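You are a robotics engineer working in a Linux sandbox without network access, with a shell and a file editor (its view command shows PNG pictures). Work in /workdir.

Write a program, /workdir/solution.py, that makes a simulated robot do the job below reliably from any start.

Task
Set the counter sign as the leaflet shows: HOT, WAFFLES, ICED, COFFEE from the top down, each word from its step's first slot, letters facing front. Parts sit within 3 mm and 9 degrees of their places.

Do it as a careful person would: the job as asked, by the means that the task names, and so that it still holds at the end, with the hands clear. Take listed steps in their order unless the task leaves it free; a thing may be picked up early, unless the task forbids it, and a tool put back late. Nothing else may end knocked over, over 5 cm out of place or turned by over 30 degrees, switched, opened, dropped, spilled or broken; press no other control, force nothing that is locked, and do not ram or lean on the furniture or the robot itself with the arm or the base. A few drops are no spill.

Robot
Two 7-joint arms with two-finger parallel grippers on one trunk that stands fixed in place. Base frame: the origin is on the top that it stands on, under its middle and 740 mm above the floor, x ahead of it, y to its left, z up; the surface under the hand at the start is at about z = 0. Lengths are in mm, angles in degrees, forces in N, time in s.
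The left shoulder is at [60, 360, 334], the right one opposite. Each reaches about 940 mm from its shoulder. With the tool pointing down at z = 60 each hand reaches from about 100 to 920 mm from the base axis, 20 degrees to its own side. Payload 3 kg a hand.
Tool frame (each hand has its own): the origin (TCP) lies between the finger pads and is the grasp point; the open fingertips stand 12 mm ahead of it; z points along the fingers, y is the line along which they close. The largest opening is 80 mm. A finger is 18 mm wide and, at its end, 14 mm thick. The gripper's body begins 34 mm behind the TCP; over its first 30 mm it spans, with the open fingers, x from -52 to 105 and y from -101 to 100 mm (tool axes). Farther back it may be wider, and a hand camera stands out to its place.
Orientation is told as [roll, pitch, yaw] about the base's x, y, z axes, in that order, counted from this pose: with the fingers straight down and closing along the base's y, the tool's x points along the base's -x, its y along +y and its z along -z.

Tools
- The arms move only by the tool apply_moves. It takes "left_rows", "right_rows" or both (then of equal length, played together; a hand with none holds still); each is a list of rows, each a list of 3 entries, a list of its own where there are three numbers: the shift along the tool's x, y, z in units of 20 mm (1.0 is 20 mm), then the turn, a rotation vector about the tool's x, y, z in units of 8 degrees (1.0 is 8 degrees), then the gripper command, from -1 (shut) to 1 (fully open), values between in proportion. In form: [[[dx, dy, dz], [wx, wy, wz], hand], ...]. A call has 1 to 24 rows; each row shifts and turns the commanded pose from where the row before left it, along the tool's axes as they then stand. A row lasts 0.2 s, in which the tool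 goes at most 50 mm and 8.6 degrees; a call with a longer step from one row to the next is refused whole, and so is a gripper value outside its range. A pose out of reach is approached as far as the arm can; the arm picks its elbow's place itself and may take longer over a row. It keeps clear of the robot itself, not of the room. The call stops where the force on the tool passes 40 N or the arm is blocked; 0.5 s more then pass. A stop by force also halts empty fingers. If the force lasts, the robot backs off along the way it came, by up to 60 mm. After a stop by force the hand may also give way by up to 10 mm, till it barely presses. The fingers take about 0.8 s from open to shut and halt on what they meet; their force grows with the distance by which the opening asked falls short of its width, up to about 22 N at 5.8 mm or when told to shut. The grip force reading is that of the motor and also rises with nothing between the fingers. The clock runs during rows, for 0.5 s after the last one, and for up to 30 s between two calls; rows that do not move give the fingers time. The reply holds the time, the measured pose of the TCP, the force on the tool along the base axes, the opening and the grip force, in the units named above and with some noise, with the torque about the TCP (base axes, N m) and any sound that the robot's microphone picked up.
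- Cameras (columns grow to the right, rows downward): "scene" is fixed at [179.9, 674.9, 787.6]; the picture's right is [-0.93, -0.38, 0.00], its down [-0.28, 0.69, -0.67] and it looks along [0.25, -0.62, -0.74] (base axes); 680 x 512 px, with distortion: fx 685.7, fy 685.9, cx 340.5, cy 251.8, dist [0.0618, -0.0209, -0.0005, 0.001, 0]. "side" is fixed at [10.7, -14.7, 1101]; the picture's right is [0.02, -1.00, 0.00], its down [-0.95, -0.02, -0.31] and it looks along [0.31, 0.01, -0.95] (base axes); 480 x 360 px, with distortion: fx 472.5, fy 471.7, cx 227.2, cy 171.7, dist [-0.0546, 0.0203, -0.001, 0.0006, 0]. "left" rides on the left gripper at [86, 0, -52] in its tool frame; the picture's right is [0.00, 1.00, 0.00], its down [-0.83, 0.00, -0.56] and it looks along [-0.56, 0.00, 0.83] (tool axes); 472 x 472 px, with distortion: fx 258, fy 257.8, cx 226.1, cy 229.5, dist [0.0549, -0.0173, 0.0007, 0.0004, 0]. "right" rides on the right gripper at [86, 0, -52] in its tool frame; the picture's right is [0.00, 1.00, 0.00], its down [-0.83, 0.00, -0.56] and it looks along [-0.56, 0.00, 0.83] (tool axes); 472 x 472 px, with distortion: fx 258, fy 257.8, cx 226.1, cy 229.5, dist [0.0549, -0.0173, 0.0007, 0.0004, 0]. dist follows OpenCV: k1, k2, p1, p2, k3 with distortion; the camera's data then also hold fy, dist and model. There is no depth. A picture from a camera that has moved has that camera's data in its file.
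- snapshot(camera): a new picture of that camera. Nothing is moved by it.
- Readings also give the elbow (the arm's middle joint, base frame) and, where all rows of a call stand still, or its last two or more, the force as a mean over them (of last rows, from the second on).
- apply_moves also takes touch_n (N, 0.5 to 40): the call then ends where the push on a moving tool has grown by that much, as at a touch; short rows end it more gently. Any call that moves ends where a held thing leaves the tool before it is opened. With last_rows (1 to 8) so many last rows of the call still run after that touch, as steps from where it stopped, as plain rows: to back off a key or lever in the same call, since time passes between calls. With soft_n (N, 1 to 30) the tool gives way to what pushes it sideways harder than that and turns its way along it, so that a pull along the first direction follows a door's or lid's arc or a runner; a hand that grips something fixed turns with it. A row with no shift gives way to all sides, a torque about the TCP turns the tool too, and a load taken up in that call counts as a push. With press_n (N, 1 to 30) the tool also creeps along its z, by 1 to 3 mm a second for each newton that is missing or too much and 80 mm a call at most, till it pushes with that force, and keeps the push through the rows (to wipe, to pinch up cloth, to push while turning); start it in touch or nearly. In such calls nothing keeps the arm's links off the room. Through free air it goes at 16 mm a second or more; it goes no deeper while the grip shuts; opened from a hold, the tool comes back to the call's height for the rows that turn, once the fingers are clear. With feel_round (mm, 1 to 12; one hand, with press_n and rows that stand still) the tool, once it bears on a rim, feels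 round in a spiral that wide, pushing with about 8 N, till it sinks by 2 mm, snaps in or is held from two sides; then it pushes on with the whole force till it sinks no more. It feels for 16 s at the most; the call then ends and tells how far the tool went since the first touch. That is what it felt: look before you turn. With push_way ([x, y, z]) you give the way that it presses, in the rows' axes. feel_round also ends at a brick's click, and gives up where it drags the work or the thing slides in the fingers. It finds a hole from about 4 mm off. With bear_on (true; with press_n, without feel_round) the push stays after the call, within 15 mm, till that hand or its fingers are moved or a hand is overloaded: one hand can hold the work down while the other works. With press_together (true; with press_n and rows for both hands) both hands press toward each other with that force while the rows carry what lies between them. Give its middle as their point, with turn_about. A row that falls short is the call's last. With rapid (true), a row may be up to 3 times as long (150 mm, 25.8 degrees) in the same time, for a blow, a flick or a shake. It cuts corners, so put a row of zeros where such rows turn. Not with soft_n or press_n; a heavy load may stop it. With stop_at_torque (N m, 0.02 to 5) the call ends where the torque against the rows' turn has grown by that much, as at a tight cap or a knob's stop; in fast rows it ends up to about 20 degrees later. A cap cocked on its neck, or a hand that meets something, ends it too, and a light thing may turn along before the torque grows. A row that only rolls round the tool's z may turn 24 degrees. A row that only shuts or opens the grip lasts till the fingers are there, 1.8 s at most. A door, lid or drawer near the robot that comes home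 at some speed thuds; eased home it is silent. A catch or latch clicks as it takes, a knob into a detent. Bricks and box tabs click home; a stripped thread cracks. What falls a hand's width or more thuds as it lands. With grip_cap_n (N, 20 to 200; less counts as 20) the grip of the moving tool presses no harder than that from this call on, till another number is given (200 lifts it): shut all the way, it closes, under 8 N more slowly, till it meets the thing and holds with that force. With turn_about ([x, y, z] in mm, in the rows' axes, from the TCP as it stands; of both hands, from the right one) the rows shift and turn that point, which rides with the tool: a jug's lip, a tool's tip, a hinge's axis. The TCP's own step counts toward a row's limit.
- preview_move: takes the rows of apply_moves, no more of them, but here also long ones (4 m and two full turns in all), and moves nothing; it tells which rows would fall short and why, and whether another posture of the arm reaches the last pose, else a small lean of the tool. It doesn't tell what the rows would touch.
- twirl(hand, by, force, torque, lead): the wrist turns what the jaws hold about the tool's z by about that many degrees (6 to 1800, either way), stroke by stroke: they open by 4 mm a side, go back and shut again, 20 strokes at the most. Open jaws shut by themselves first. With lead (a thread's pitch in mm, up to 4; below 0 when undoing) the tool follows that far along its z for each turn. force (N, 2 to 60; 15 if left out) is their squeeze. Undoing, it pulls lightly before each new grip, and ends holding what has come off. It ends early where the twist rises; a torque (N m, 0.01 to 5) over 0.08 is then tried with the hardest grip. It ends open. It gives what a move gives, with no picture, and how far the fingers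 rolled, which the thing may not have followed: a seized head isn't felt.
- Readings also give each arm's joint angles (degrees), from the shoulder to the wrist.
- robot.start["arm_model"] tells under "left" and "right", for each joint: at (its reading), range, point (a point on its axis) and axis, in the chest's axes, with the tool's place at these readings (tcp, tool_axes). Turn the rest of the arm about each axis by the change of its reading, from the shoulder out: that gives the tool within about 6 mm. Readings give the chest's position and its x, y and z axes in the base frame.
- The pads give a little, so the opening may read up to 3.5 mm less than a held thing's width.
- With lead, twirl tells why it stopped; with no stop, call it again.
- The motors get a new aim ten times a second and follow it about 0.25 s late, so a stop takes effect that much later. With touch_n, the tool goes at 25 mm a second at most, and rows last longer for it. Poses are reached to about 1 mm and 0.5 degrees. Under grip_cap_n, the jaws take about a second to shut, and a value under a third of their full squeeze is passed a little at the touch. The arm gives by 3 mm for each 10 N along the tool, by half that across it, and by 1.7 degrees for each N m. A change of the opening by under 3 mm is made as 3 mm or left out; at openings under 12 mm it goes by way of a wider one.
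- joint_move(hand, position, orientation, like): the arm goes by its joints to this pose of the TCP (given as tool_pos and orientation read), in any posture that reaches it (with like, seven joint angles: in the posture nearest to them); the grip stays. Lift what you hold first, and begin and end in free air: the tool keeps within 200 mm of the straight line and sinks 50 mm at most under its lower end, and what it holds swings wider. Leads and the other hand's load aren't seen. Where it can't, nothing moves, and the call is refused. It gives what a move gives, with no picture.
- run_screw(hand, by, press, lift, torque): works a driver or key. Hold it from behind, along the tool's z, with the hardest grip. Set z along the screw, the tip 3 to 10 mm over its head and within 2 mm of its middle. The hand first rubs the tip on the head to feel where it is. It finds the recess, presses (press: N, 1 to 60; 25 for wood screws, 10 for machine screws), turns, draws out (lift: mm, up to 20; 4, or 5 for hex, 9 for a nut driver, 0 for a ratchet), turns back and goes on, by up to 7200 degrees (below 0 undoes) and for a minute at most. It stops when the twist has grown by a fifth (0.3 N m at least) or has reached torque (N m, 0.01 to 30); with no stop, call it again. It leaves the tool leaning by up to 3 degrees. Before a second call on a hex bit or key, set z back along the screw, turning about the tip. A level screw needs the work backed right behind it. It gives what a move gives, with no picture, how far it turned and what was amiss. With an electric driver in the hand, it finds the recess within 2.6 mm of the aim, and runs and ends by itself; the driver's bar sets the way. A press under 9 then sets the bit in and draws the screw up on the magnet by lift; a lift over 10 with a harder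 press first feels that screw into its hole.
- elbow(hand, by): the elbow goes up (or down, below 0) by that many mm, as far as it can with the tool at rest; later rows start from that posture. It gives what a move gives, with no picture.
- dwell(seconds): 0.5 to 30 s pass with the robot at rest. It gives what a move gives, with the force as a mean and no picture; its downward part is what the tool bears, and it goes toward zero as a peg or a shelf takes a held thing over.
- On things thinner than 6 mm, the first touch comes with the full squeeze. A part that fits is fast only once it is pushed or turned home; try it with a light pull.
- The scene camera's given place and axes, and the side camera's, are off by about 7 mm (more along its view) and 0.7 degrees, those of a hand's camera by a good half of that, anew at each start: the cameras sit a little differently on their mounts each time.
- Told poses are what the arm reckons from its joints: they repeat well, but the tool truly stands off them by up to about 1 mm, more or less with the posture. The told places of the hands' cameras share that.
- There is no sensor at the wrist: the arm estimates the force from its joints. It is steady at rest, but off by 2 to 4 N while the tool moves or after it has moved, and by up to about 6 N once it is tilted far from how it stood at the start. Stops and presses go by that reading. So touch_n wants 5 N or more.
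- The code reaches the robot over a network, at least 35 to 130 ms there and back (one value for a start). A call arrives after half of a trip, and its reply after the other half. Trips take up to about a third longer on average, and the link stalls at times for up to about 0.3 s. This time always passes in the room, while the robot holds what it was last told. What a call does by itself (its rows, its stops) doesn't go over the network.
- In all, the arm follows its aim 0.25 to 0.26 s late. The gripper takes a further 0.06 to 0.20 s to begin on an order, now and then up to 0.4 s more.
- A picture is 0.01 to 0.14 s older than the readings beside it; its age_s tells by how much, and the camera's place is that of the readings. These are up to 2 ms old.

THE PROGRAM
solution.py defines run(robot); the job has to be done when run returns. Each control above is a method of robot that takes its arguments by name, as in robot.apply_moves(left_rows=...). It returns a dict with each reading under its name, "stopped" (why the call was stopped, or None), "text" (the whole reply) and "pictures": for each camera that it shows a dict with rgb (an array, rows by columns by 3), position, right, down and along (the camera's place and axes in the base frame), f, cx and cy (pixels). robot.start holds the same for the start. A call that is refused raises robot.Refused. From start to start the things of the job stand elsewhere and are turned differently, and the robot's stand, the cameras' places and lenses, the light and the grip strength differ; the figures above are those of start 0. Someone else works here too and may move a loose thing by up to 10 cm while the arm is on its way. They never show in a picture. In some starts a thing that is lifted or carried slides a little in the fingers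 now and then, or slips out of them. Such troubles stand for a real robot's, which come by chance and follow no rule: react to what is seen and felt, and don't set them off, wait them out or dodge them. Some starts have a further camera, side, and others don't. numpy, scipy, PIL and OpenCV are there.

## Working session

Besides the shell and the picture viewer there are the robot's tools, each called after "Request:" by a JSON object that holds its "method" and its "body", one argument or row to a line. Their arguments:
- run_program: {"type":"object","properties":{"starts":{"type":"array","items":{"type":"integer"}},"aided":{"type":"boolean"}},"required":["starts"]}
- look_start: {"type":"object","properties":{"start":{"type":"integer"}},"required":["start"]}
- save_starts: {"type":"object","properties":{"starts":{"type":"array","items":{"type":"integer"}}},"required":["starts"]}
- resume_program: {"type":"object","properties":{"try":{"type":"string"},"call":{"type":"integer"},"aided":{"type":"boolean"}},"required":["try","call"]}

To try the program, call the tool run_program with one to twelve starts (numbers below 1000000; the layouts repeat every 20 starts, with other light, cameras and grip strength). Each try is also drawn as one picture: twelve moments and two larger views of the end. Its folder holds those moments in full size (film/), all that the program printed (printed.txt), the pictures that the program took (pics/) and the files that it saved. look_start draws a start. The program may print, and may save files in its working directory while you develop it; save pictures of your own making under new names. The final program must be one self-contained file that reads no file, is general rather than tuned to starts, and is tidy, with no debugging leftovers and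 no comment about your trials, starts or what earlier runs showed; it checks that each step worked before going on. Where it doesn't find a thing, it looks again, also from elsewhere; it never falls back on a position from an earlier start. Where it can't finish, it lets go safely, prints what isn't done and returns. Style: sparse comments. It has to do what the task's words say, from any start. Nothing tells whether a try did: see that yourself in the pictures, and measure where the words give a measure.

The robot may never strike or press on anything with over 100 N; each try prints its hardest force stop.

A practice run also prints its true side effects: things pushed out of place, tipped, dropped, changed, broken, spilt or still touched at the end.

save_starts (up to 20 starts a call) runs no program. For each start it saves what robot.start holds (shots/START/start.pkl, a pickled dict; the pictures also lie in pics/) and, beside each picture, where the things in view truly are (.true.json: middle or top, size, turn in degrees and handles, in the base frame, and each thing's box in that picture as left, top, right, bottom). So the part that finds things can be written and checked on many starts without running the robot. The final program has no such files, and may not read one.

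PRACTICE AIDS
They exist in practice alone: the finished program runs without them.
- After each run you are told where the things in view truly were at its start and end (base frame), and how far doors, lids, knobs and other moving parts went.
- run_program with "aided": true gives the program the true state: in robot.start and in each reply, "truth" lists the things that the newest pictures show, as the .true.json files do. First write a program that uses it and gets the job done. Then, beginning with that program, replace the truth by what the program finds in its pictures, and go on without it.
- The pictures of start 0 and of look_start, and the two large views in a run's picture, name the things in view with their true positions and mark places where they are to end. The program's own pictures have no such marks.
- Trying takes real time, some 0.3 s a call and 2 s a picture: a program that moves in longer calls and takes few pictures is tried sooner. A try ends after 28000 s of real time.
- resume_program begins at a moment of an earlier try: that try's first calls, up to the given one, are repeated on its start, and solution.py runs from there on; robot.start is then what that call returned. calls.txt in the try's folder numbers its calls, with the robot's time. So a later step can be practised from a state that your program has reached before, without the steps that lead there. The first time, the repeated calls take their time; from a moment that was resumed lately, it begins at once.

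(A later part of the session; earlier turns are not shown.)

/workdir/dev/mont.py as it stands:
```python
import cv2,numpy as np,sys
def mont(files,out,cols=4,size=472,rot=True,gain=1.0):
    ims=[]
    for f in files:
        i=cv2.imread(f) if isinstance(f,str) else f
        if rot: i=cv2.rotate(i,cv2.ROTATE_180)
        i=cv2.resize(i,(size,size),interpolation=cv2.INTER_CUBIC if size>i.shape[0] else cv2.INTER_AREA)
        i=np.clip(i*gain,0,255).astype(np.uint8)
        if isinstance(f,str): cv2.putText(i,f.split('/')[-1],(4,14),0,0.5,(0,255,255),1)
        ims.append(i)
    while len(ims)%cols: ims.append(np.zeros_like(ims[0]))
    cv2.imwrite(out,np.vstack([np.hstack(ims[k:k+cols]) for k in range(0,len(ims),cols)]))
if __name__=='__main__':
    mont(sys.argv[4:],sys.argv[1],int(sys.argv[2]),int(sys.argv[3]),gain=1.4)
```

Request:
{"method": "run_program", "body": {
  "starts": [21,22,24,25,27,29,32,34,35,36,37,39],
  "aided": true
}}

```text
start 21: the program ran to its end; ended at 53 s after 36 calls; force stops 0; side effects: none; picture: runs/007_start21/film.png
truly, at the start (base frame, mm): sign stand middle [368.0, 62.0, 64.0], turned -90.0 degrees; letter c tile middle [266.0, 290.0, 26.0], turned -84.0 degrees; letter o tile middle [252.0, -237.0, 26.0], turned -88.0 degrees; letter f tile middle [350.0, 450.0, 26.0], turned -84.0 degrees; letter f tile middle [253.0, 410.0, 26.0], turned -84.0 degrees; letter e tile middle [458.0, 371.0, 26.0], turned -84.0 degrees; letter e tile middle [355.0, -324.0, 26.0], turned -88.0 degrees; letter i tile middle [254.0, -297.0, 26.0], turned -88.0 degrees; letter c tile middle [349.0, -144.0, 26.0], turned -88.0 degrees; letter e tile middle [452.0, -231.0, 26.0], turned -88.0 degrees; letter d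 tile middle [464.0, 311.0, 26.0], turned -84.0 degrees; letter w tile middle [314.0, 331.0, 26.0], turned 85.0 degrees; letter a tile middle [250.0, -177.0, 26.0], turned -88.0 degrees; letter f tile middle [450.0, -171.0, 26.0], turned -88.0 degrees; letter f tile middle [454.0, -291.0, 26.0], turned -88.0 degrees; letter l tile middle [368.0, 271.0, 26.0], turned -84.0 degrees
truly, at the end (base frame, mm): sign stand middle [368.0, 62.0, 64.0], turned -90.0 degrees; letter c tile middle [266.0, 290.0, 26.0], turned -84.0 degrees; letter o tile middle [252.0, -237.0, 26.0], turned -88.0 degrees; letter f tile middle [350.0, 450.0, 26.0], turned -84.0 degrees; letter f tile middle [253.0, 410.0, 26.0], turned -84.0 degrees; letter e tile middle [458.0, 371.0, 26.0], turned -84.0 degrees; letter e tile middle [355.0, -324.0, 26.0], turned -88.0 degrees; letter i tile middle [254.0, -297.0, 26.0], turned -88.0 degrees; letter c tile middle [349.0, -144.0, 26.0], turned -88.0 degrees; letter e tile middle [452.0, -231.0, 26.0], turned -88.0 degrees; letter d tile middle [464.0, 311.0, 26.0], turned -84.0 degrees; letter w tile middle [314.0, 331.0, 26.0], turned 85.0 degrees; letter a tile middle [250.0, -177.0, 26.0], turned -88.0 degrees; letter f tile middle [450.0, -171.0, 26.0], turned -88.0 degrees; letter f tile middle [454.0, -291.0, 26.0], turned -88.0 degrees; letter l tile middle [368.0, 271.0, 26.0], turned -84.0 degrees

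start 22: the program ran to its end; ended at 50 s after 36 calls; force stops 0; side effects: none; picture: runs/007_start22/film.png
truly, at the start (base frame, mm): sign stand middle [358.0, -37.0, 64.0], turned -93.0 degrees; letter c tile middle [267.0, 200.0, 26.0], turned -91.0 degrees; letter o tile middle [268.0, -313.0, 26.0], turned -90.0 degrees; letter f tile middle [370.0, 348.0, 26.0], turned -91.0 degrees; letter f tile middle [270.0, 320.0, 26.0], turned -91.0 degrees; letter e tile middle [468.0, 257.0, 26.0], turned -91.0 degrees; letter e tile middle [368.0, -403.0, 26.0], turned -90.0 degrees; letter i tile middle [268.0, -373.0, 26.0], turned -90.0 degrees; letter c tile middle [368.0, -223.0, 26.0], turned -90.0 degrees; letter e tile middle [440.0, -289.0, 26.0], turned 89.0 degrees; letter d tile middle [467.0, 197.0, 26.0], turned -91.0 degrees; letter w tile middle [314.0, 213.0, 26.0], turned 168.0 degrees; letter a tile middle [268.0, -253.0, 26.0], turned -90.0 degrees; letter f tile middle [436.0, -331.0, 26.0], turned 103.0 degrees; letter f tile middle [468.0, -373.0, 26.0], turned -90.0 degrees; letter l tile middle [367.0, 168.0, 26.0], turned -91.0 degrees
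truly, at the end (base frame, mm): sign stand middle [358.0, -37.0, 64.0], turned -93.0 degrees; letter c tile middle [267.0, 200.0, 26.0], turned -91.0 degrees; letter o tile middle [268.0, -313.0, 26.0], turned -90.0 degrees; letter f tile middle [370.0, 348.0, 26.0], turned -91.0 degrees; letter f tile middle [270.0, 320.0, 26.0], turned -91.0 degrees; letter e tile middle [468.0, 257.0, 26.0], turned -91.0 degrees; letter e tile middle [368.0, -403.0, 26.0], turned -90.0 degrees; letter i tile middle [268.0, -373.0, 26.0], turned -90.0 degrees; letter c tile middle [368.0, -223.0, 26.0], turned -90.0 degrees; letter e tile middle [440.0, -289.0, 26.0], turned 89.0 degrees; letter d tile middle [467.0, 197.0, 26.0], turned -91.0 degrees; letter w tile middle [314.0, 213.0, 26.0], turned 168.0 degrees; letter a tile middle [268.0, -253.0, 26.0], turned -90.0 degrees; letter f tile middle [436.0, -331.0, 26.0], turned 103.0 degrees; letter f tile middle [468.0, -373.0, 26.0], turned -90.0 degrees; letter l tile middle [367.0, 168.0, 26.0], turned -91.0 degrees

start 24: the program ran to its end; ended at 50 s after 36 calls; force stops 0; side effects: none; picture: runs/007_start24/film.png
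truly, at the start (base frame, mm): sign stand middle [343.0, 68.0, 64.0], turned 7.0 degrees; letter c tile middle [279.0, 282.0, 26.0], turned -87.0 degrees; letter o tile middle [263.0, -219.0, 26.0], turned -89.0 degrees; letter f tile middle [370.0, 437.0, 26.0], turned -87.0 degrees; letter f tile middle [272.0, 402.0, 26.0], turned -87.0 degrees; letter e tile middle [475.0, 353.0, 26.0], turned -87.0 degrees; letter e tile middle [365.0, -307.0, 26.0], turned -89.0 degrees; letter i tile middle [264.0, -279.0, 26.0], turned -89.0 degrees; letter c tile middle [361.0, -127.0, 26.0], turned -89.0 degrees; letter e tile middle [463.0, -214.0, 26.0], turned -89.0 degrees; letter d tile middle [478.0, 293.0, 26.0], turned -87.0 degrees; letter w tile middle [315.0, 371.0, 26.0], turned -129.0 degrees; letter a tile middle [262.0, -159.0, 26.0], turned -89.0 degrees; letter f tile middle [461.0, -154.0, 26.0], turned -89.0 degrees; letter f tile middle [464.0, -274.0, 26.0], turned -89.0 degrees; letter l tile middle [380.0, 258.0, 26.0], turned -87.0 degrees
truly, at the end (base frame, mm): sign stand middle [343.0, 68.0, 64.0], turned 7.0 degrees; letter c tile middle [279.0, 282.0, 26.0], turned -87.0 degrees; letter o tile middle [263.0, -219.0, 26.0], turned -89.0 degrees; letter f tile middle [370.0, 437.0, 26.0], turned -87.0 degrees; letter f tile middle [272.0, 402.0, 26.0], turned -87.0 degrees; letter e tile middle [475.0, 353.0, 26.0], turned -87.0 degrees; letter e tile middle [365.0, -307.0, 26.0], turned -89.0 degrees; letter i tile middle [264.0, -279.0, 26.0], turned -89.0 degrees; letter c tile middle [361.0, -127.0, 26.0], turned -89.0 degrees; letter e tile middle [463.0, -214.0, 26.0], turned -89.0 degrees; letter d tile middle [478.0, 293.0,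 26.0], turned -87.0 degrees; letter w tile middle [315.0, 371.0, 26.0], turned -129.0 degrees; letter a tile middle [262.0, -159.0, 26.0], turned -89.0 degrees; letter f tile middle [461.0, -154.0, 26.0], turned -89.0 degrees; letter f tile middle [464.0, -274.0, 26.0], turned -89.0 degrees; letter l tile middle [380.0, 258.0, 26.0], turned -87.0 degrees

start 25: the program ran to its end; ended at 50 s after 36 calls; force stops 0; side effects: none; picture: runs/007_start25/film.png
truly, at the start (base frame, mm): sign stand middle [321.0, -86.0, 64.0], turned -92.0 degrees; letter c tile middle [286.0, 127.0, 26.0], turned -88.0 degrees; letter o tile middle [268.0, -363.0, 26.0], turned -90.0 degrees; letter f tile middle [381.0, 280.0, 26.0], turned -88.0 degrees; letter f tile middle [282.0, 246.0, 26.0], turned -88.0 degrees; letter e tile middle [484.0, 193.0, 26.0], turned -88.0 degrees; letter e tile middle [368.0, -453.0, 26.0], turned -90.0 degrees; letter i tile middle [268.0, -423.0, 26.0], turned -90.0 degrees; letter c tile middle [368.0, -273.0, 26.0], turned -90.0 degrees; letter e tile middle [468.0, -363.0, 26.0], turned -90.0 degrees; letter d tile middle [486.0, 133.0, 26.0], turned -88.0 degrees; letter w tile middle [337.0, 129.0, 26.0], turned 86.0 degrees; letter a tile middle [268.0, -303.0, 26.0], turned -90.0 degrees; letter f tile middle [429.0, -372.0, 26.0], turned -99.0 degrees; letter f tile middle [468.0, -423.0, 26.0], turned -90.0 degrees; letter l tile middle [387.0, 100.0, 26.0], turned -88.0 degrees
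truly, at the end (base frame, mm): sign stand middle [321.0, -86.0, 64.0], turned -92.0 degrees; letter c tile middle [286.0, 127.0, 26.0], turned -88.0 degrees; letter o tile middle [268.0, -363.0, 26.0], turned -90.0 degrees; letter f tile middle [381.0, 280.0, 26.0], turned -88.0 degrees; letter f tile middle [282.0, 246.0, 26.0], turned -88.0 degrees; letter e tile middle [484.0, 193.0, 26.0], turned -88.0 degrees; letter e tile middle [368.0, -453.0, 26.0], turned -90.0 degrees; letter i tile middle [268.0, -423.0, 26.0], turned -90.0 degrees; letter c tile middle [368.0, -273.0, 26.0], turned -90.0 degrees; letter e tile middle [468.0, -363.0, 26.0], turned -90.0 degrees; letter d tile middle [486.0, 133.0, 26.0], turned -88.0 degrees; letter w tile middle [337.0, 129.0, 26.0], turned 86.0 degrees; letter a tile middle [268.0, -303.0, 26.0], turned -90.0 degrees; letter f tile middle [429.0, -372.0, 26.0], turned -99.0 degrees; letter f tile middle [468.0, -423.0, 26.0], turned -90.0 degrees; letter l tile middle [387.0, 100.0, 26.0], turned -88.0 degrees

start 27: the program ran to its end; ended at 52 s after 36 calls; force stops 0; side effects: none; picture: runs/007_start27/film.png
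truly, at the start (base frame, mm): sign stand middle [318.0, -38.0, 64.0], turned -90.0 degrees; letter c tile middle [254.0, 188.0, 26.0], turned -83.0 degrees; letter o tile middle [211.0, -318.0, 26.0], turned -89.0 degrees; letter f tile middle [335.0, 349.0, 26.0], turned -83.0 degrees; letter f tile middle [239.0, 307.0, 26.0], turned -83.0 degrees; letter e tile middle [445.0, 272.0, 26.0], turned -83.0 degrees; letter e tile middle [313.0, -406.0, 26.0], turned -89.0 degrees; letter i tile middle [213.0, -378.0, 26.0], turned -89.0 degrees; letter c tile middle [310.0, -226.0, 26.0], turned -89.0 degrees; letter e tile middle [411.0, -314.0, 26.0], turned -89.0 degrees; letter d tile middle [453.0, 213.0, 26.0], turned -83.0 degrees; letter w tile middle [372.0, 252.0, 26.0], turned 90.0 degrees; letter a tile middle [210.0, -258.0, 26.0], turned -89.0 degrees; letter f tile middle [410.0, -254.0, 26.0], turned -89.0 degrees; letter f tile middle [412.0, -374.0, 26.0], turned -89.0 degrees; letter l tile middle [357.0, 170.0, 26.0], turned -83.0 degrees
truly, at the end (base frame, mm): sign stand middle [318.0, -38.0, 64.0], turned -90.0 degrees; letter c tile middle [254.0, 188.0, 26.0], turned -83.0 degrees; letter o tile middle [211.0, -318.0, 26.0], turned -89.0 degrees; letter f tile middle [335.0, 349.0, 26.0], turned -83.0 degrees; letter f tile middle [239.0, 307.0, 26.0], turned -83.0 degrees; letter e tile middle [445.0, 272.0, 26.0], turned -83.0 degrees; letter e tile middle [313.0, -406.0, 26.0], turned -89.0 degrees; letter i tile middle [213.0, -378.0, 26.0], turned -89.0 degrees; letter c tile middle [310.0, -226.0, 26.0], turned -89.0 degrees; letter e tile middle [411.0, -314.0, 26.0], turned -89.0 degrees; letter d tile middle [453.0, 213.0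, 26.0], turned -83.0 degrees; letter w tile middle [372.0, 252.0, 26.0], turned 90.0 degrees; letter a tile middle [210.0, -258.0, 26.0], turned -89.0 degrees; letter f tile middle [410.0, -254.0, 26.0], turned -89.0 degrees; letter f tile middle [412.0, -374.0, 26.0], turned -89.0 degrees; letter l tile middle [357.0, 170.0, 26.0], turned -83.0 degrees

start 29: the program ran to its end; ended at 53 s after 36 calls; force stops 0; side effects: none; picture: runs/007_start29/film.png
truly, at the start (base frame, mm): sign stand middle [350.0, -41.0, 64.0], turned -89.0 degrees; letter c tile middle [269.0, 176.0, 26.0], turned -90.0 degrees; letter o tile middle [255.0, -333.0, 26.0], turned -92.0 degrees; letter f tile middle [370.0, 326.0, 26.0], turned -90.0 degrees; letter f tile middle [270.0, 296.0, 26.0], turned -90.0 degrees; letter e tile middle [469.0, 235.0, 26.0], turned -90.0 degrees; letter e tile middle [352.0, -426.0, 26.0], turned -92.0 degrees; letter i tile middle [253.0, -393.0, 26.0], turned -92.0 degrees; letter c tile middle [358.0, -246.0, 26.0], turned -92.0 degrees; letter e tile middle [428.0, -324.0, 26.0], turned -34.0 degrees; letter d tile middle [469.0, 175.0, 26.0], turned -90.0 degrees; letter w tile middle [430.0, 216.0, 26.0], turned 106.0 degrees; letter a tile middle [257.0, -273.0, 26.0], turned -92.0 degrees; letter f tile middle [487.0, -295.0, 26.0], turned -92.0 degrees; letter f tile middle [453.0, -400.0, 26.0], turned -92.0 degrees; letter l tile middle [369.0, 146.0, 26.0], turned -90.0 degrees
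truly, at the end (base frame, mm): sign stand middle [350.0, -41.0, 64.0], turned -89.0 degrees; letter c tile middle [269.0, 176.0, 26.0], turned -90.0 degrees; letter o tile middle [255.0, -333.0, 26.0], turned -92.0 degrees; letter f tile middle [370.0, 326.0, 26.0], turned -90.0 degrees; letter f tile middle [270.0, 296.0, 26.0], turned -90.0 degrees; letter e tile middle [469.0, 235.0, 26.0], turned -90.0 degrees; letter e tile middle [352.0, -426.0, 26.0], turned -92.0 degrees; letter i tile middle [253.0, -393.0, 26.0], turned -92.0 degrees; letter c tile middle [358.0, -246.0, 26.0], turned -92.0 degrees; letter e tile middle [428.0, -324.0, 26.0], turned -34.0 degrees; letter d tile middle [469.0, 175.0, 26.0], turned -90.0 degrees; letter w tile middle [430.0, 216.0, 26.0], turned 106.0 degrees; letter a tile middle [257.0, -273.0, 26.0], turned -92.0 degrees; letter f tile middle [487.0, -295.0, 26.0], turned -92.0 degrees; letter f tile middle [453.0, -400.0, 26.0], turned -92.0 degrees; letter l tile middle [369.0, 146.0, 26.0], turned -90.0 degrees

start 32: the program ran to its end; ended at 49 s after 36 calls; force stops 0; side effects: none; picture: runs/007_start32/film.png
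truly, at the start (base frame, mm): sign stand middle [389.0, 57.0, 64.0], turned -88.0 degrees; letter c tile middle [271.0, 290.0, 26.0], turned -92.0 degrees; letter o tile middle [247.0, -213.0, 26.0], turned -91.0 degrees; letter f tile middle [375.0, 437.0, 26.0], turned -92.0 degrees; letter f tile middle [274.0, 410.0, 26.0], turned -92.0 degrees; letter e tile middle [473.0, 345.0, 26.0], turned -92.0 degrees; letter e tile middle [345.0, -304.0, 26.0], turned -91.0 degrees; letter i tile middle [246.0, -273.0, 26.0], turned -91.0 degrees; letter c tile middle [348.0, -124.0, 26.0], turned -91.0 degrees; letter e tile middle [447.0, -215.0, 26.0], turned -91.0 degrees; letter d tile middle [471.0, 285.0, 26.0], turned -92.0 degrees; letter w tile middle [408.0, 295.0, 26.0], turned 152.0 degrees; letter a tile middle [247.0, -153.0, 26.0], turned -91.0 degrees; letter f tile middle [447.0, -155.0, 26.0], turned -91.0 degrees; letter f tile middle [446.0, -275.0, 26.0], turned -91.0 degrees; letter l tile middle [370.0, 257.0, 26.0], turned -92.0 degrees
truly, at the end (base frame, mm): sign stand middle [389.0, 57.0, 64.0], turned -88.0 degrees; letter c tile middle [271.0, 290.0, 26.0], turned -92.0 degrees; letter o tile middle [247.0, -213.0, 26.0], turned -91.0 degrees; letter f tile middle [375.0, 437.0, 26.0], turned -92.0 degrees; letter f tile middle [274.0, 410.0, 26.0], turned -92.0 degrees; letter e tile middle [473.0, 345.0, 26.0], turned -92.0 degrees; letter e tile middle [345.0, -304.0, 26.0], turned -91.0 degrees; letter i tile middle [246.0, -273.0, 26.0], turned -91.0 degrees; letter c tile middle [348.0, -124.0, 26.0], turned -91.0 degrees; letter e tile middle [447.0, -215.0, 26.0], turned -91.0 degrees; letter d tile middle [471.0, 285.0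, 26.0], turned -92.0 degrees; letter w tile middle [408.0, 295.0, 26.0], turned 152.0 degrees; letter a tile middle [247.0, -153.0, 26.0], turned -91.0 degrees; letter f tile middle [447.0, -155.0, 26.0], turned -91.0 degrees; letter f tile middle [446.0, -275.0, 26.0], turned -91.0 degrees; letter l tile middle [370.0, 257.0, 26.0], turned -92.0 degrees

start 34: the program ran to its end; ended at 51 s after 36 calls; force stops 0; side effects: none; picture: runs/007_start34/film.png
truly, at the start (base frame, mm): sign stand middle [289.0, -35.0, 64.0], turned -89.0 degrees; letter c tile middle [225.0, 183.0, 26.0], turned -92.0 degrees; letter o tile middle [218.0, -313.0, 26.0], turned -90.0 degrees; letter f tile middle [330.0, 330.0, 26.0], turned -92.0 degrees; letter f tile middle [229.0, 303.0, 26.0], turned -92.0 degrees; letter e tile middle [427.0, 237.0, 26.0], turned -92.0 degrees; letter e tile middle [318.0, -403.0, 26.0], turned -90.0 degrees; letter i tile middle [218.0, -373.0, 26.0], turned -90.0 degrees; letter c tile middle [318.0, -223.0, 26.0], turned -90.0 degrees; letter e tile middle [379.0, -364.0, 26.0], turned 131.0 degrees; letter d tile middle [425.0, 177.0, 26.0], turned -92.0 degrees; letter w tile middle [294.0, 214.0, 26.0], turned 160.0 degrees; letter a tile middle [218.0, -253.0, 26.0], turned -90.0 degrees; letter f tile middle [418.0, -253.0, 26.0], turned -90.0 degrees; letter f tile middle [418.0, -373.0, 26.0], turned -90.0 degrees; letter l tile middle [324.0, 150.0, 26.0], turned -92.0 degrees
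truly, at the end (base frame, mm): sign stand middle [289.0, -35.0, 64.0], turned -89.0 degrees; letter c tile middle [225.0, 183.0, 26.0], turned -92.0 degrees; letter o tile middle [218.0, -313.0, 26.0], turned -90.0 degrees; letter f tile middle [330.0, 330.0, 26.0], turned -92.0 degrees; letter f tile middle [229.0, 303.0, 26.0], turned -92.0 degrees; letter e tile middle [427.0, 237.0, 26.0], turned -92.0 degrees; letter e tile middle [318.0, -403.0, 26.0], turned -90.0 degrees; letter i tile middle [218.0, -373.0, 26.0], turned -90.0 degrees; letter c tile middle [318.0, -223.0, 26.0], turned -90.0 degrees; letter e tile middle [379.0, -364.0, 26.0], turned 131.0 degrees; letter d tile middle [425.0, 177.0, 26.0], turned -92.0 degrees; letter w tile middle [294.0, 214.0, 26.0], turned 160.0 degrees; letter a tile middle [218.0, -253.0, 26.0], turned -90.0 degrees; letter f tile middle [418.0, -253.0, 26.0], turned -90.0 degrees; letter f tile middle [418.0, -373.0, 26.0], turned -90.0 degrees; letter l tile middle [324.0, 150.0, 26.0], turned -92.0 degrees

start 35: the program ran to its end; ended at 53 s after 36 calls; force stops 0; side effects: none; picture: runs/007_start35/film.png
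truly, at the start (base frame, mm): sign stand middle [376.0, -40.0, 64.0], turned -89.0 degrees; letter c tile middle [272.0, 197.0, 26.0], turned -85.0 degrees; letter o tile middle [254.0, -312.0, 26.0], turned -89.0 degrees; letter f tile middle [359.0, 355.0, 26.0], turned -85.0 degrees; letter f tile middle [262.0, 317.0, 26.0], turned -85.0 degrees; letter e tile middle [466.0, 275.0, 26.0], turned -85.0 degrees; letter e tile middle [355.0, -401.0, 26.0], turned -89.0 degrees; letter i tile middle [255.0, -372.0, 26.0], turned -89.0 degrees; letter c tile middle [353.0, -221.0, 26.0], turned -89.0 degrees; letter e tile middle [482.0, -307.0, 26.0], turned 109.0 degrees; letter d tile middle [471.0, 215.0, 26.0], turned -85.0 degrees; letter w tile middle [427.0, 247.0, 26.0], turned -53.0 degrees; letter a tile middle [254.0, -252.0, 26.0], turned -89.0 degrees; letter f tile middle [429.0, -292.0, 26.0], turned -67.0 degrees; letter f tile middle [455.0, -370.0, 26.0], turned -89.0 degrees; letter l tile middle [374.0, 176.0, 26.0], turned -85.0 degrees
truly, at the end (base frame, mm): sign stand middle [376.0, -40.0, 64.0], turned -89.0 degrees; letter c tile middle [272.0, 197.0, 26.0], turned -85.0 degrees; letter o tile middle [254.0, -312.0, 26.0], turned -89.0 degrees; letter f tile middle [359.0, 355.0, 26.0], turned -85.0 degrees; letter f tile middle [262.0, 317.0, 26.0], turned -85.0 degrees; letter e tile middle [466.0, 275.0, 26.0], turned -85.0 degrees; letter e tile middle [355.0, -401.0, 26.0], turned -89.0 degrees; letter i tile middle [255.0, -372.0, 26.0], turned -89.0 degrees; letter c tile middle [353.0, -221.0, 26.0], turned -89.0 degrees; letter e tile middle [482.0, -307.0, 26.0], turned 109.0 degrees; letter d tile middle [471.0, 215.0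, 26.0], turned -85.0 degrees; letter w tile middle [427.0, 247.0, 26.0], turned -53.0 degrees; letter a tile middle [254.0, -252.0, 26.0], turned -89.0 degrees; letter f tile middle [429.0, -292.0, 26.0], turned -67.0 degrees; letter f tile middle [455.0, -370.0, 26.0], turned -89.0 degrees; letter l tile middle [374.0, 176.0, 26.0], turned -85.0 degrees

start 36: the program ran to its end; ended at 52 s after 36 calls; force stops 0; side effects: none; picture: runs/007_start36/film.png
truly, at the start (base frame, mm): sign stand middle [302.0, -36.0, 64.0], turned -90.0 degrees; letter c tile middle [187.0, 187.0, 26.0], turned -91.0 degrees; letter o tile middle [218.0, -313.0, 26.0], turned -90.0 degrees; letter f tile middle [290.0, 335.0, 26.0], turned -91.0 degrees; letter f tile middle [189.0, 307.0, 26.0], turned -91.0 degrees; letter e tile middle [388.0, 243.0, 26.0], turned -91.0 degrees; letter e tile middle [318.0, -403.0, 26.0], turned -90.0 degrees; letter i tile middle [218.0, -373.0, 26.0], turned -90.0 degrees; letter c tile middle [318.0, -223.0, 26.0], turned -90.0 degrees; letter e tile middle [418.0, -313.0, 26.0], turned -90.0 degrees; letter d tile middle [387.0, 183.0, 26.0], turned -91.0 degrees; letter w tile middle [335.0, 270.0, 26.0], turned 27.0 degrees; letter a tile middle [218.0, -253.0, 26.0], turned -90.0 degrees; letter f tile middle [381.0, -295.0, 26.0], turned 123.0 degrees; letter f tile middle [418.0, -373.0, 26.0], turned -90.0 degrees; letter l tile middle [287.0, 155.0, 26.0], turned -91.0 degrees
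truly, at the end (base frame, mm): sign stand middle [302.0, -36.0, 64.0], turned -90.0 degrees; letter c tile middle [187.0, 187.0, 26.0], turned -91.0 degrees; letter o tile middle [218.0, -313.0, 26.0], turned -90.0 degrees; letter f tile middle [290.0, 335.0, 26.0], turned -91.0 degrees; letter f tile middle [189.0, 307.0, 26.0], turned -91.0 degrees; letter e tile middle [388.0, 243.0, 26.0], turned -91.0 degrees; letter e tile middle [318.0, -403.0, 26.0], turned -90.0 degrees; letter i tile middle [218.0, -373.0, 26.0], turned -90.0 degrees; letter c tile middle [318.0, -223.0, 26.0], turned -90.0 degrees; letter e tile middle [418.0, -313.0, 26.0], turned -90.0 degrees; letter d tile middle [387.0, 183.0, 26.0], turned -91.0 degrees; letter w tile middle [335.0, 270.0, 26.0], turned 27.0 degrees; letter a tile middle [218.0, -253.0, 26.0], turned -90.0 degrees; letter f tile middle [381.0, -295.0, 26.0], turned 123.0 degrees; letter f tile middle [418.0, -373.0, 26.0], turned -90.0 degrees; letter l tile middle [287.0, 155.0, 26.0], turned -91.0 degrees

start 37: the program ran to its end; ended at 53 s after 36 calls; force stops 0; side effects: none; picture: runs/007_start37/film.png
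truly, at the start (base frame, mm): sign stand middle [330.0, -33.0, 64.0], turned -90.0 degrees; letter c tile middle [268.0, 177.0, 26.0], turned -90.0 degrees; letter o tile middle [268.0, -313.0, 26.0], turned -90.0 degrees; letter f tile middle [367.0, 327.0, 26.0], turned -90.0 degrees; letter f tile middle [267.0, 297.0, 26.0], turned -90.0 degrees; letter e tile middle [468.0, 237.0, 26.0], turned -90.0 degrees; letter e tile middle [368.0, -403.0, 26.0], turned -90.0 degrees; letter i tile middle [268.0, -373.0, 26.0], turned -90.0 degrees; letter c tile middle [368.0, -223.0, 26.0], turned -90.0 degrees; letter e tile middle [469.0, -334.0, 26.0], turned -90.0 degrees; letter d tile middle [468.0, 177.0, 26.0], turned -90.0 degrees; letter w tile middle [428.0, 289.0, 26.0], turned -153.0 degrees; letter a tile middle [268.0, -253.0, 26.0], turned -90.0 degrees; letter f tile middle [430.0, -251.0, 26.0], turned 101.0 degrees; letter f tile middle [468.0, -373.0, 26.0], turned -90.0 degrees; letter l tile middle [368.0, 147.0, 26.0], turned -90.0 degrees
truly, at the end (base frame, mm): sign stand middle [330.0, -33.0, 64.0], turned -90.0 degrees; letter c tile middle [268.0, 177.0, 26.0], turned -90.0 degrees; letter o tile middle [268.0, -313.0, 26.0], turned -90.0 degrees; letter f tile middle [367.0, 327.0, 26.0], turned -90.0 degrees; letter f tile middle [267.0, 297.0, 26.0], turned -90.0 degrees; letter e tile middle [468.0, 237.0, 26.0], turned -90.0 degrees; letter e tile middle [368.0, -403.0, 26.0], turned -90.0 degrees; letter i tile middle [268.0, -373.0, 26.0], turned -90.0 degrees; letter c tile middle [368.0, -223.0, 26.0], turned -90.0 degrees; letter e tile middle [469.0, -334.0, 26.0], turned -90.0 degrees; letter d tile middle [468.0, 177.0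, 26.0], turned -90.0 degrees; letter w tile middle [428.0, 289.0, 26.0], turned -153.0 degrees; letter a tile middle [268.0, -253.0, 26.0], turned -90.0 degrees; letter f tile middle [430.0, -251.0, 26.0], turned 101.0 degrees; letter f tile middle [468.0, -373.0, 26.0], turned -90.0 degrees; letter l tile middle [368.0, 147.0, 26.0], turned -90.0 degrees

start 39: the program ran to its end; ended at 49 s after 36 calls; force stops 0; side effects: none; picture: runs/007_start39/film.png
truly, at the start (base frame, mm): sign stand middle [368.0, 62.0, 64.0], turned -90.0 degrees; letter c tile middle [264.0, 275.0, 26.0], turned -90.0 degrees; letter o tile middle [268.0, -213.0, 26.0], turned -90.0 degrees; letter f tile middle [364.0, 425.0, 26.0], turned -90.0 degrees; letter f tile middle [264.0, 395.0, 26.0], turned -90.0 degrees; letter e tile middle [464.0, 336.0, 26.0], turned -90.0 degrees; letter e tile middle [368.0, -303.0, 26.0], turned -90.0 degrees; letter i tile middle [268.0, -273.0, 26.0], turned -90.0 degrees; letter c tile middle [368.0, -123.0, 26.0], turned -90.0 degrees; letter e tile middle [431.0, -242.0, 26.0], turned -10.0 degrees; letter d tile middle [464.0, 276.0, 26.0], turned -90.0 degrees; letter w tile middle [319.0, 313.0, 26.0], turned 27.0 degrees; letter a tile middle [268.0, -153.0, 26.0], turned -90.0 degrees; letter f tile middle [468.0, -153.0, 26.0], turned -90.0 degrees; letter f tile middle [468.0, -273.0, 26.0], turned -90.0 degrees; letter l tile middle [364.0, 245.0, 26.0], turned -90.0 degrees
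truly, at the end (base frame, mm): sign stand middle [368.0, 62.0, 64.0], turned -90.0 degrees; letter c tile middle [264.0, 275.0, 26.0], turned -90.0 degrees; letter o tile middle [268.0, -213.0, 26.0], turned -90.0 degrees; letter f tile middle [364.0, 425.0, 26.0], turned -90.0 degrees; letter f tile middle [264.0, 395.0, 26.0], turned -90.0 degrees; letter e tile middle [464.0, 336.0, 26.0], turned -90.0 degrees; letter e tile middle [368.0, -303.0, 26.0], turned -90.0 degrees; letter i tile middle [268.0, -273.0, 26.0], turned -90.0 degrees; letter c tile middle [368.0, -123.0, 26.0], turned -90.0 degrees; letter e tile middle [431.0, -242.0, 26.0], turned -10.0 degrees; letter d tile middle [464.0, 276.0, 26.0], turned -90.0 degrees; letter w tile middle [319.0, 313.0, 26.0], turned 27.0 degrees; letter a tile middle [268.0, -153.0, 26.0], turned -90.0 degrees; letter f tile middle [468.0, -153.0, 26.0], turned -90.0 degrees; letter f tile middle [468.0, -273.0, 26.0], turned -90.0 degrees; letter l tile middle [364.0, 245.0, 26.0], turned -90.0 degrees
```

```bash
cd /workdir; ls runs; python3 -c "
import pickle,glob,sys
sys.path.insert(0,'dev')
from mont import mont
ims=[]
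for d in sorted(glob.glob('runs/*_start2[47]')+glob.glob('runs/*_start36')):
    L=pickle.load(open(d+'/log.pkl','rb'))
    ims+=[l[4]['rgb'][...,::-1].copy() for l in L]
mont(ims,'view/a.png',7,280,gain=1.3)
"
```

```text
002_start0
003_start0
004_start0
005_start0
006_start0
007_start21
007_start22
007_start24
007_start25
007_start27
007_start29
007_start32
007_start34
007_start35
007_start36
007_start37
007_start39
```

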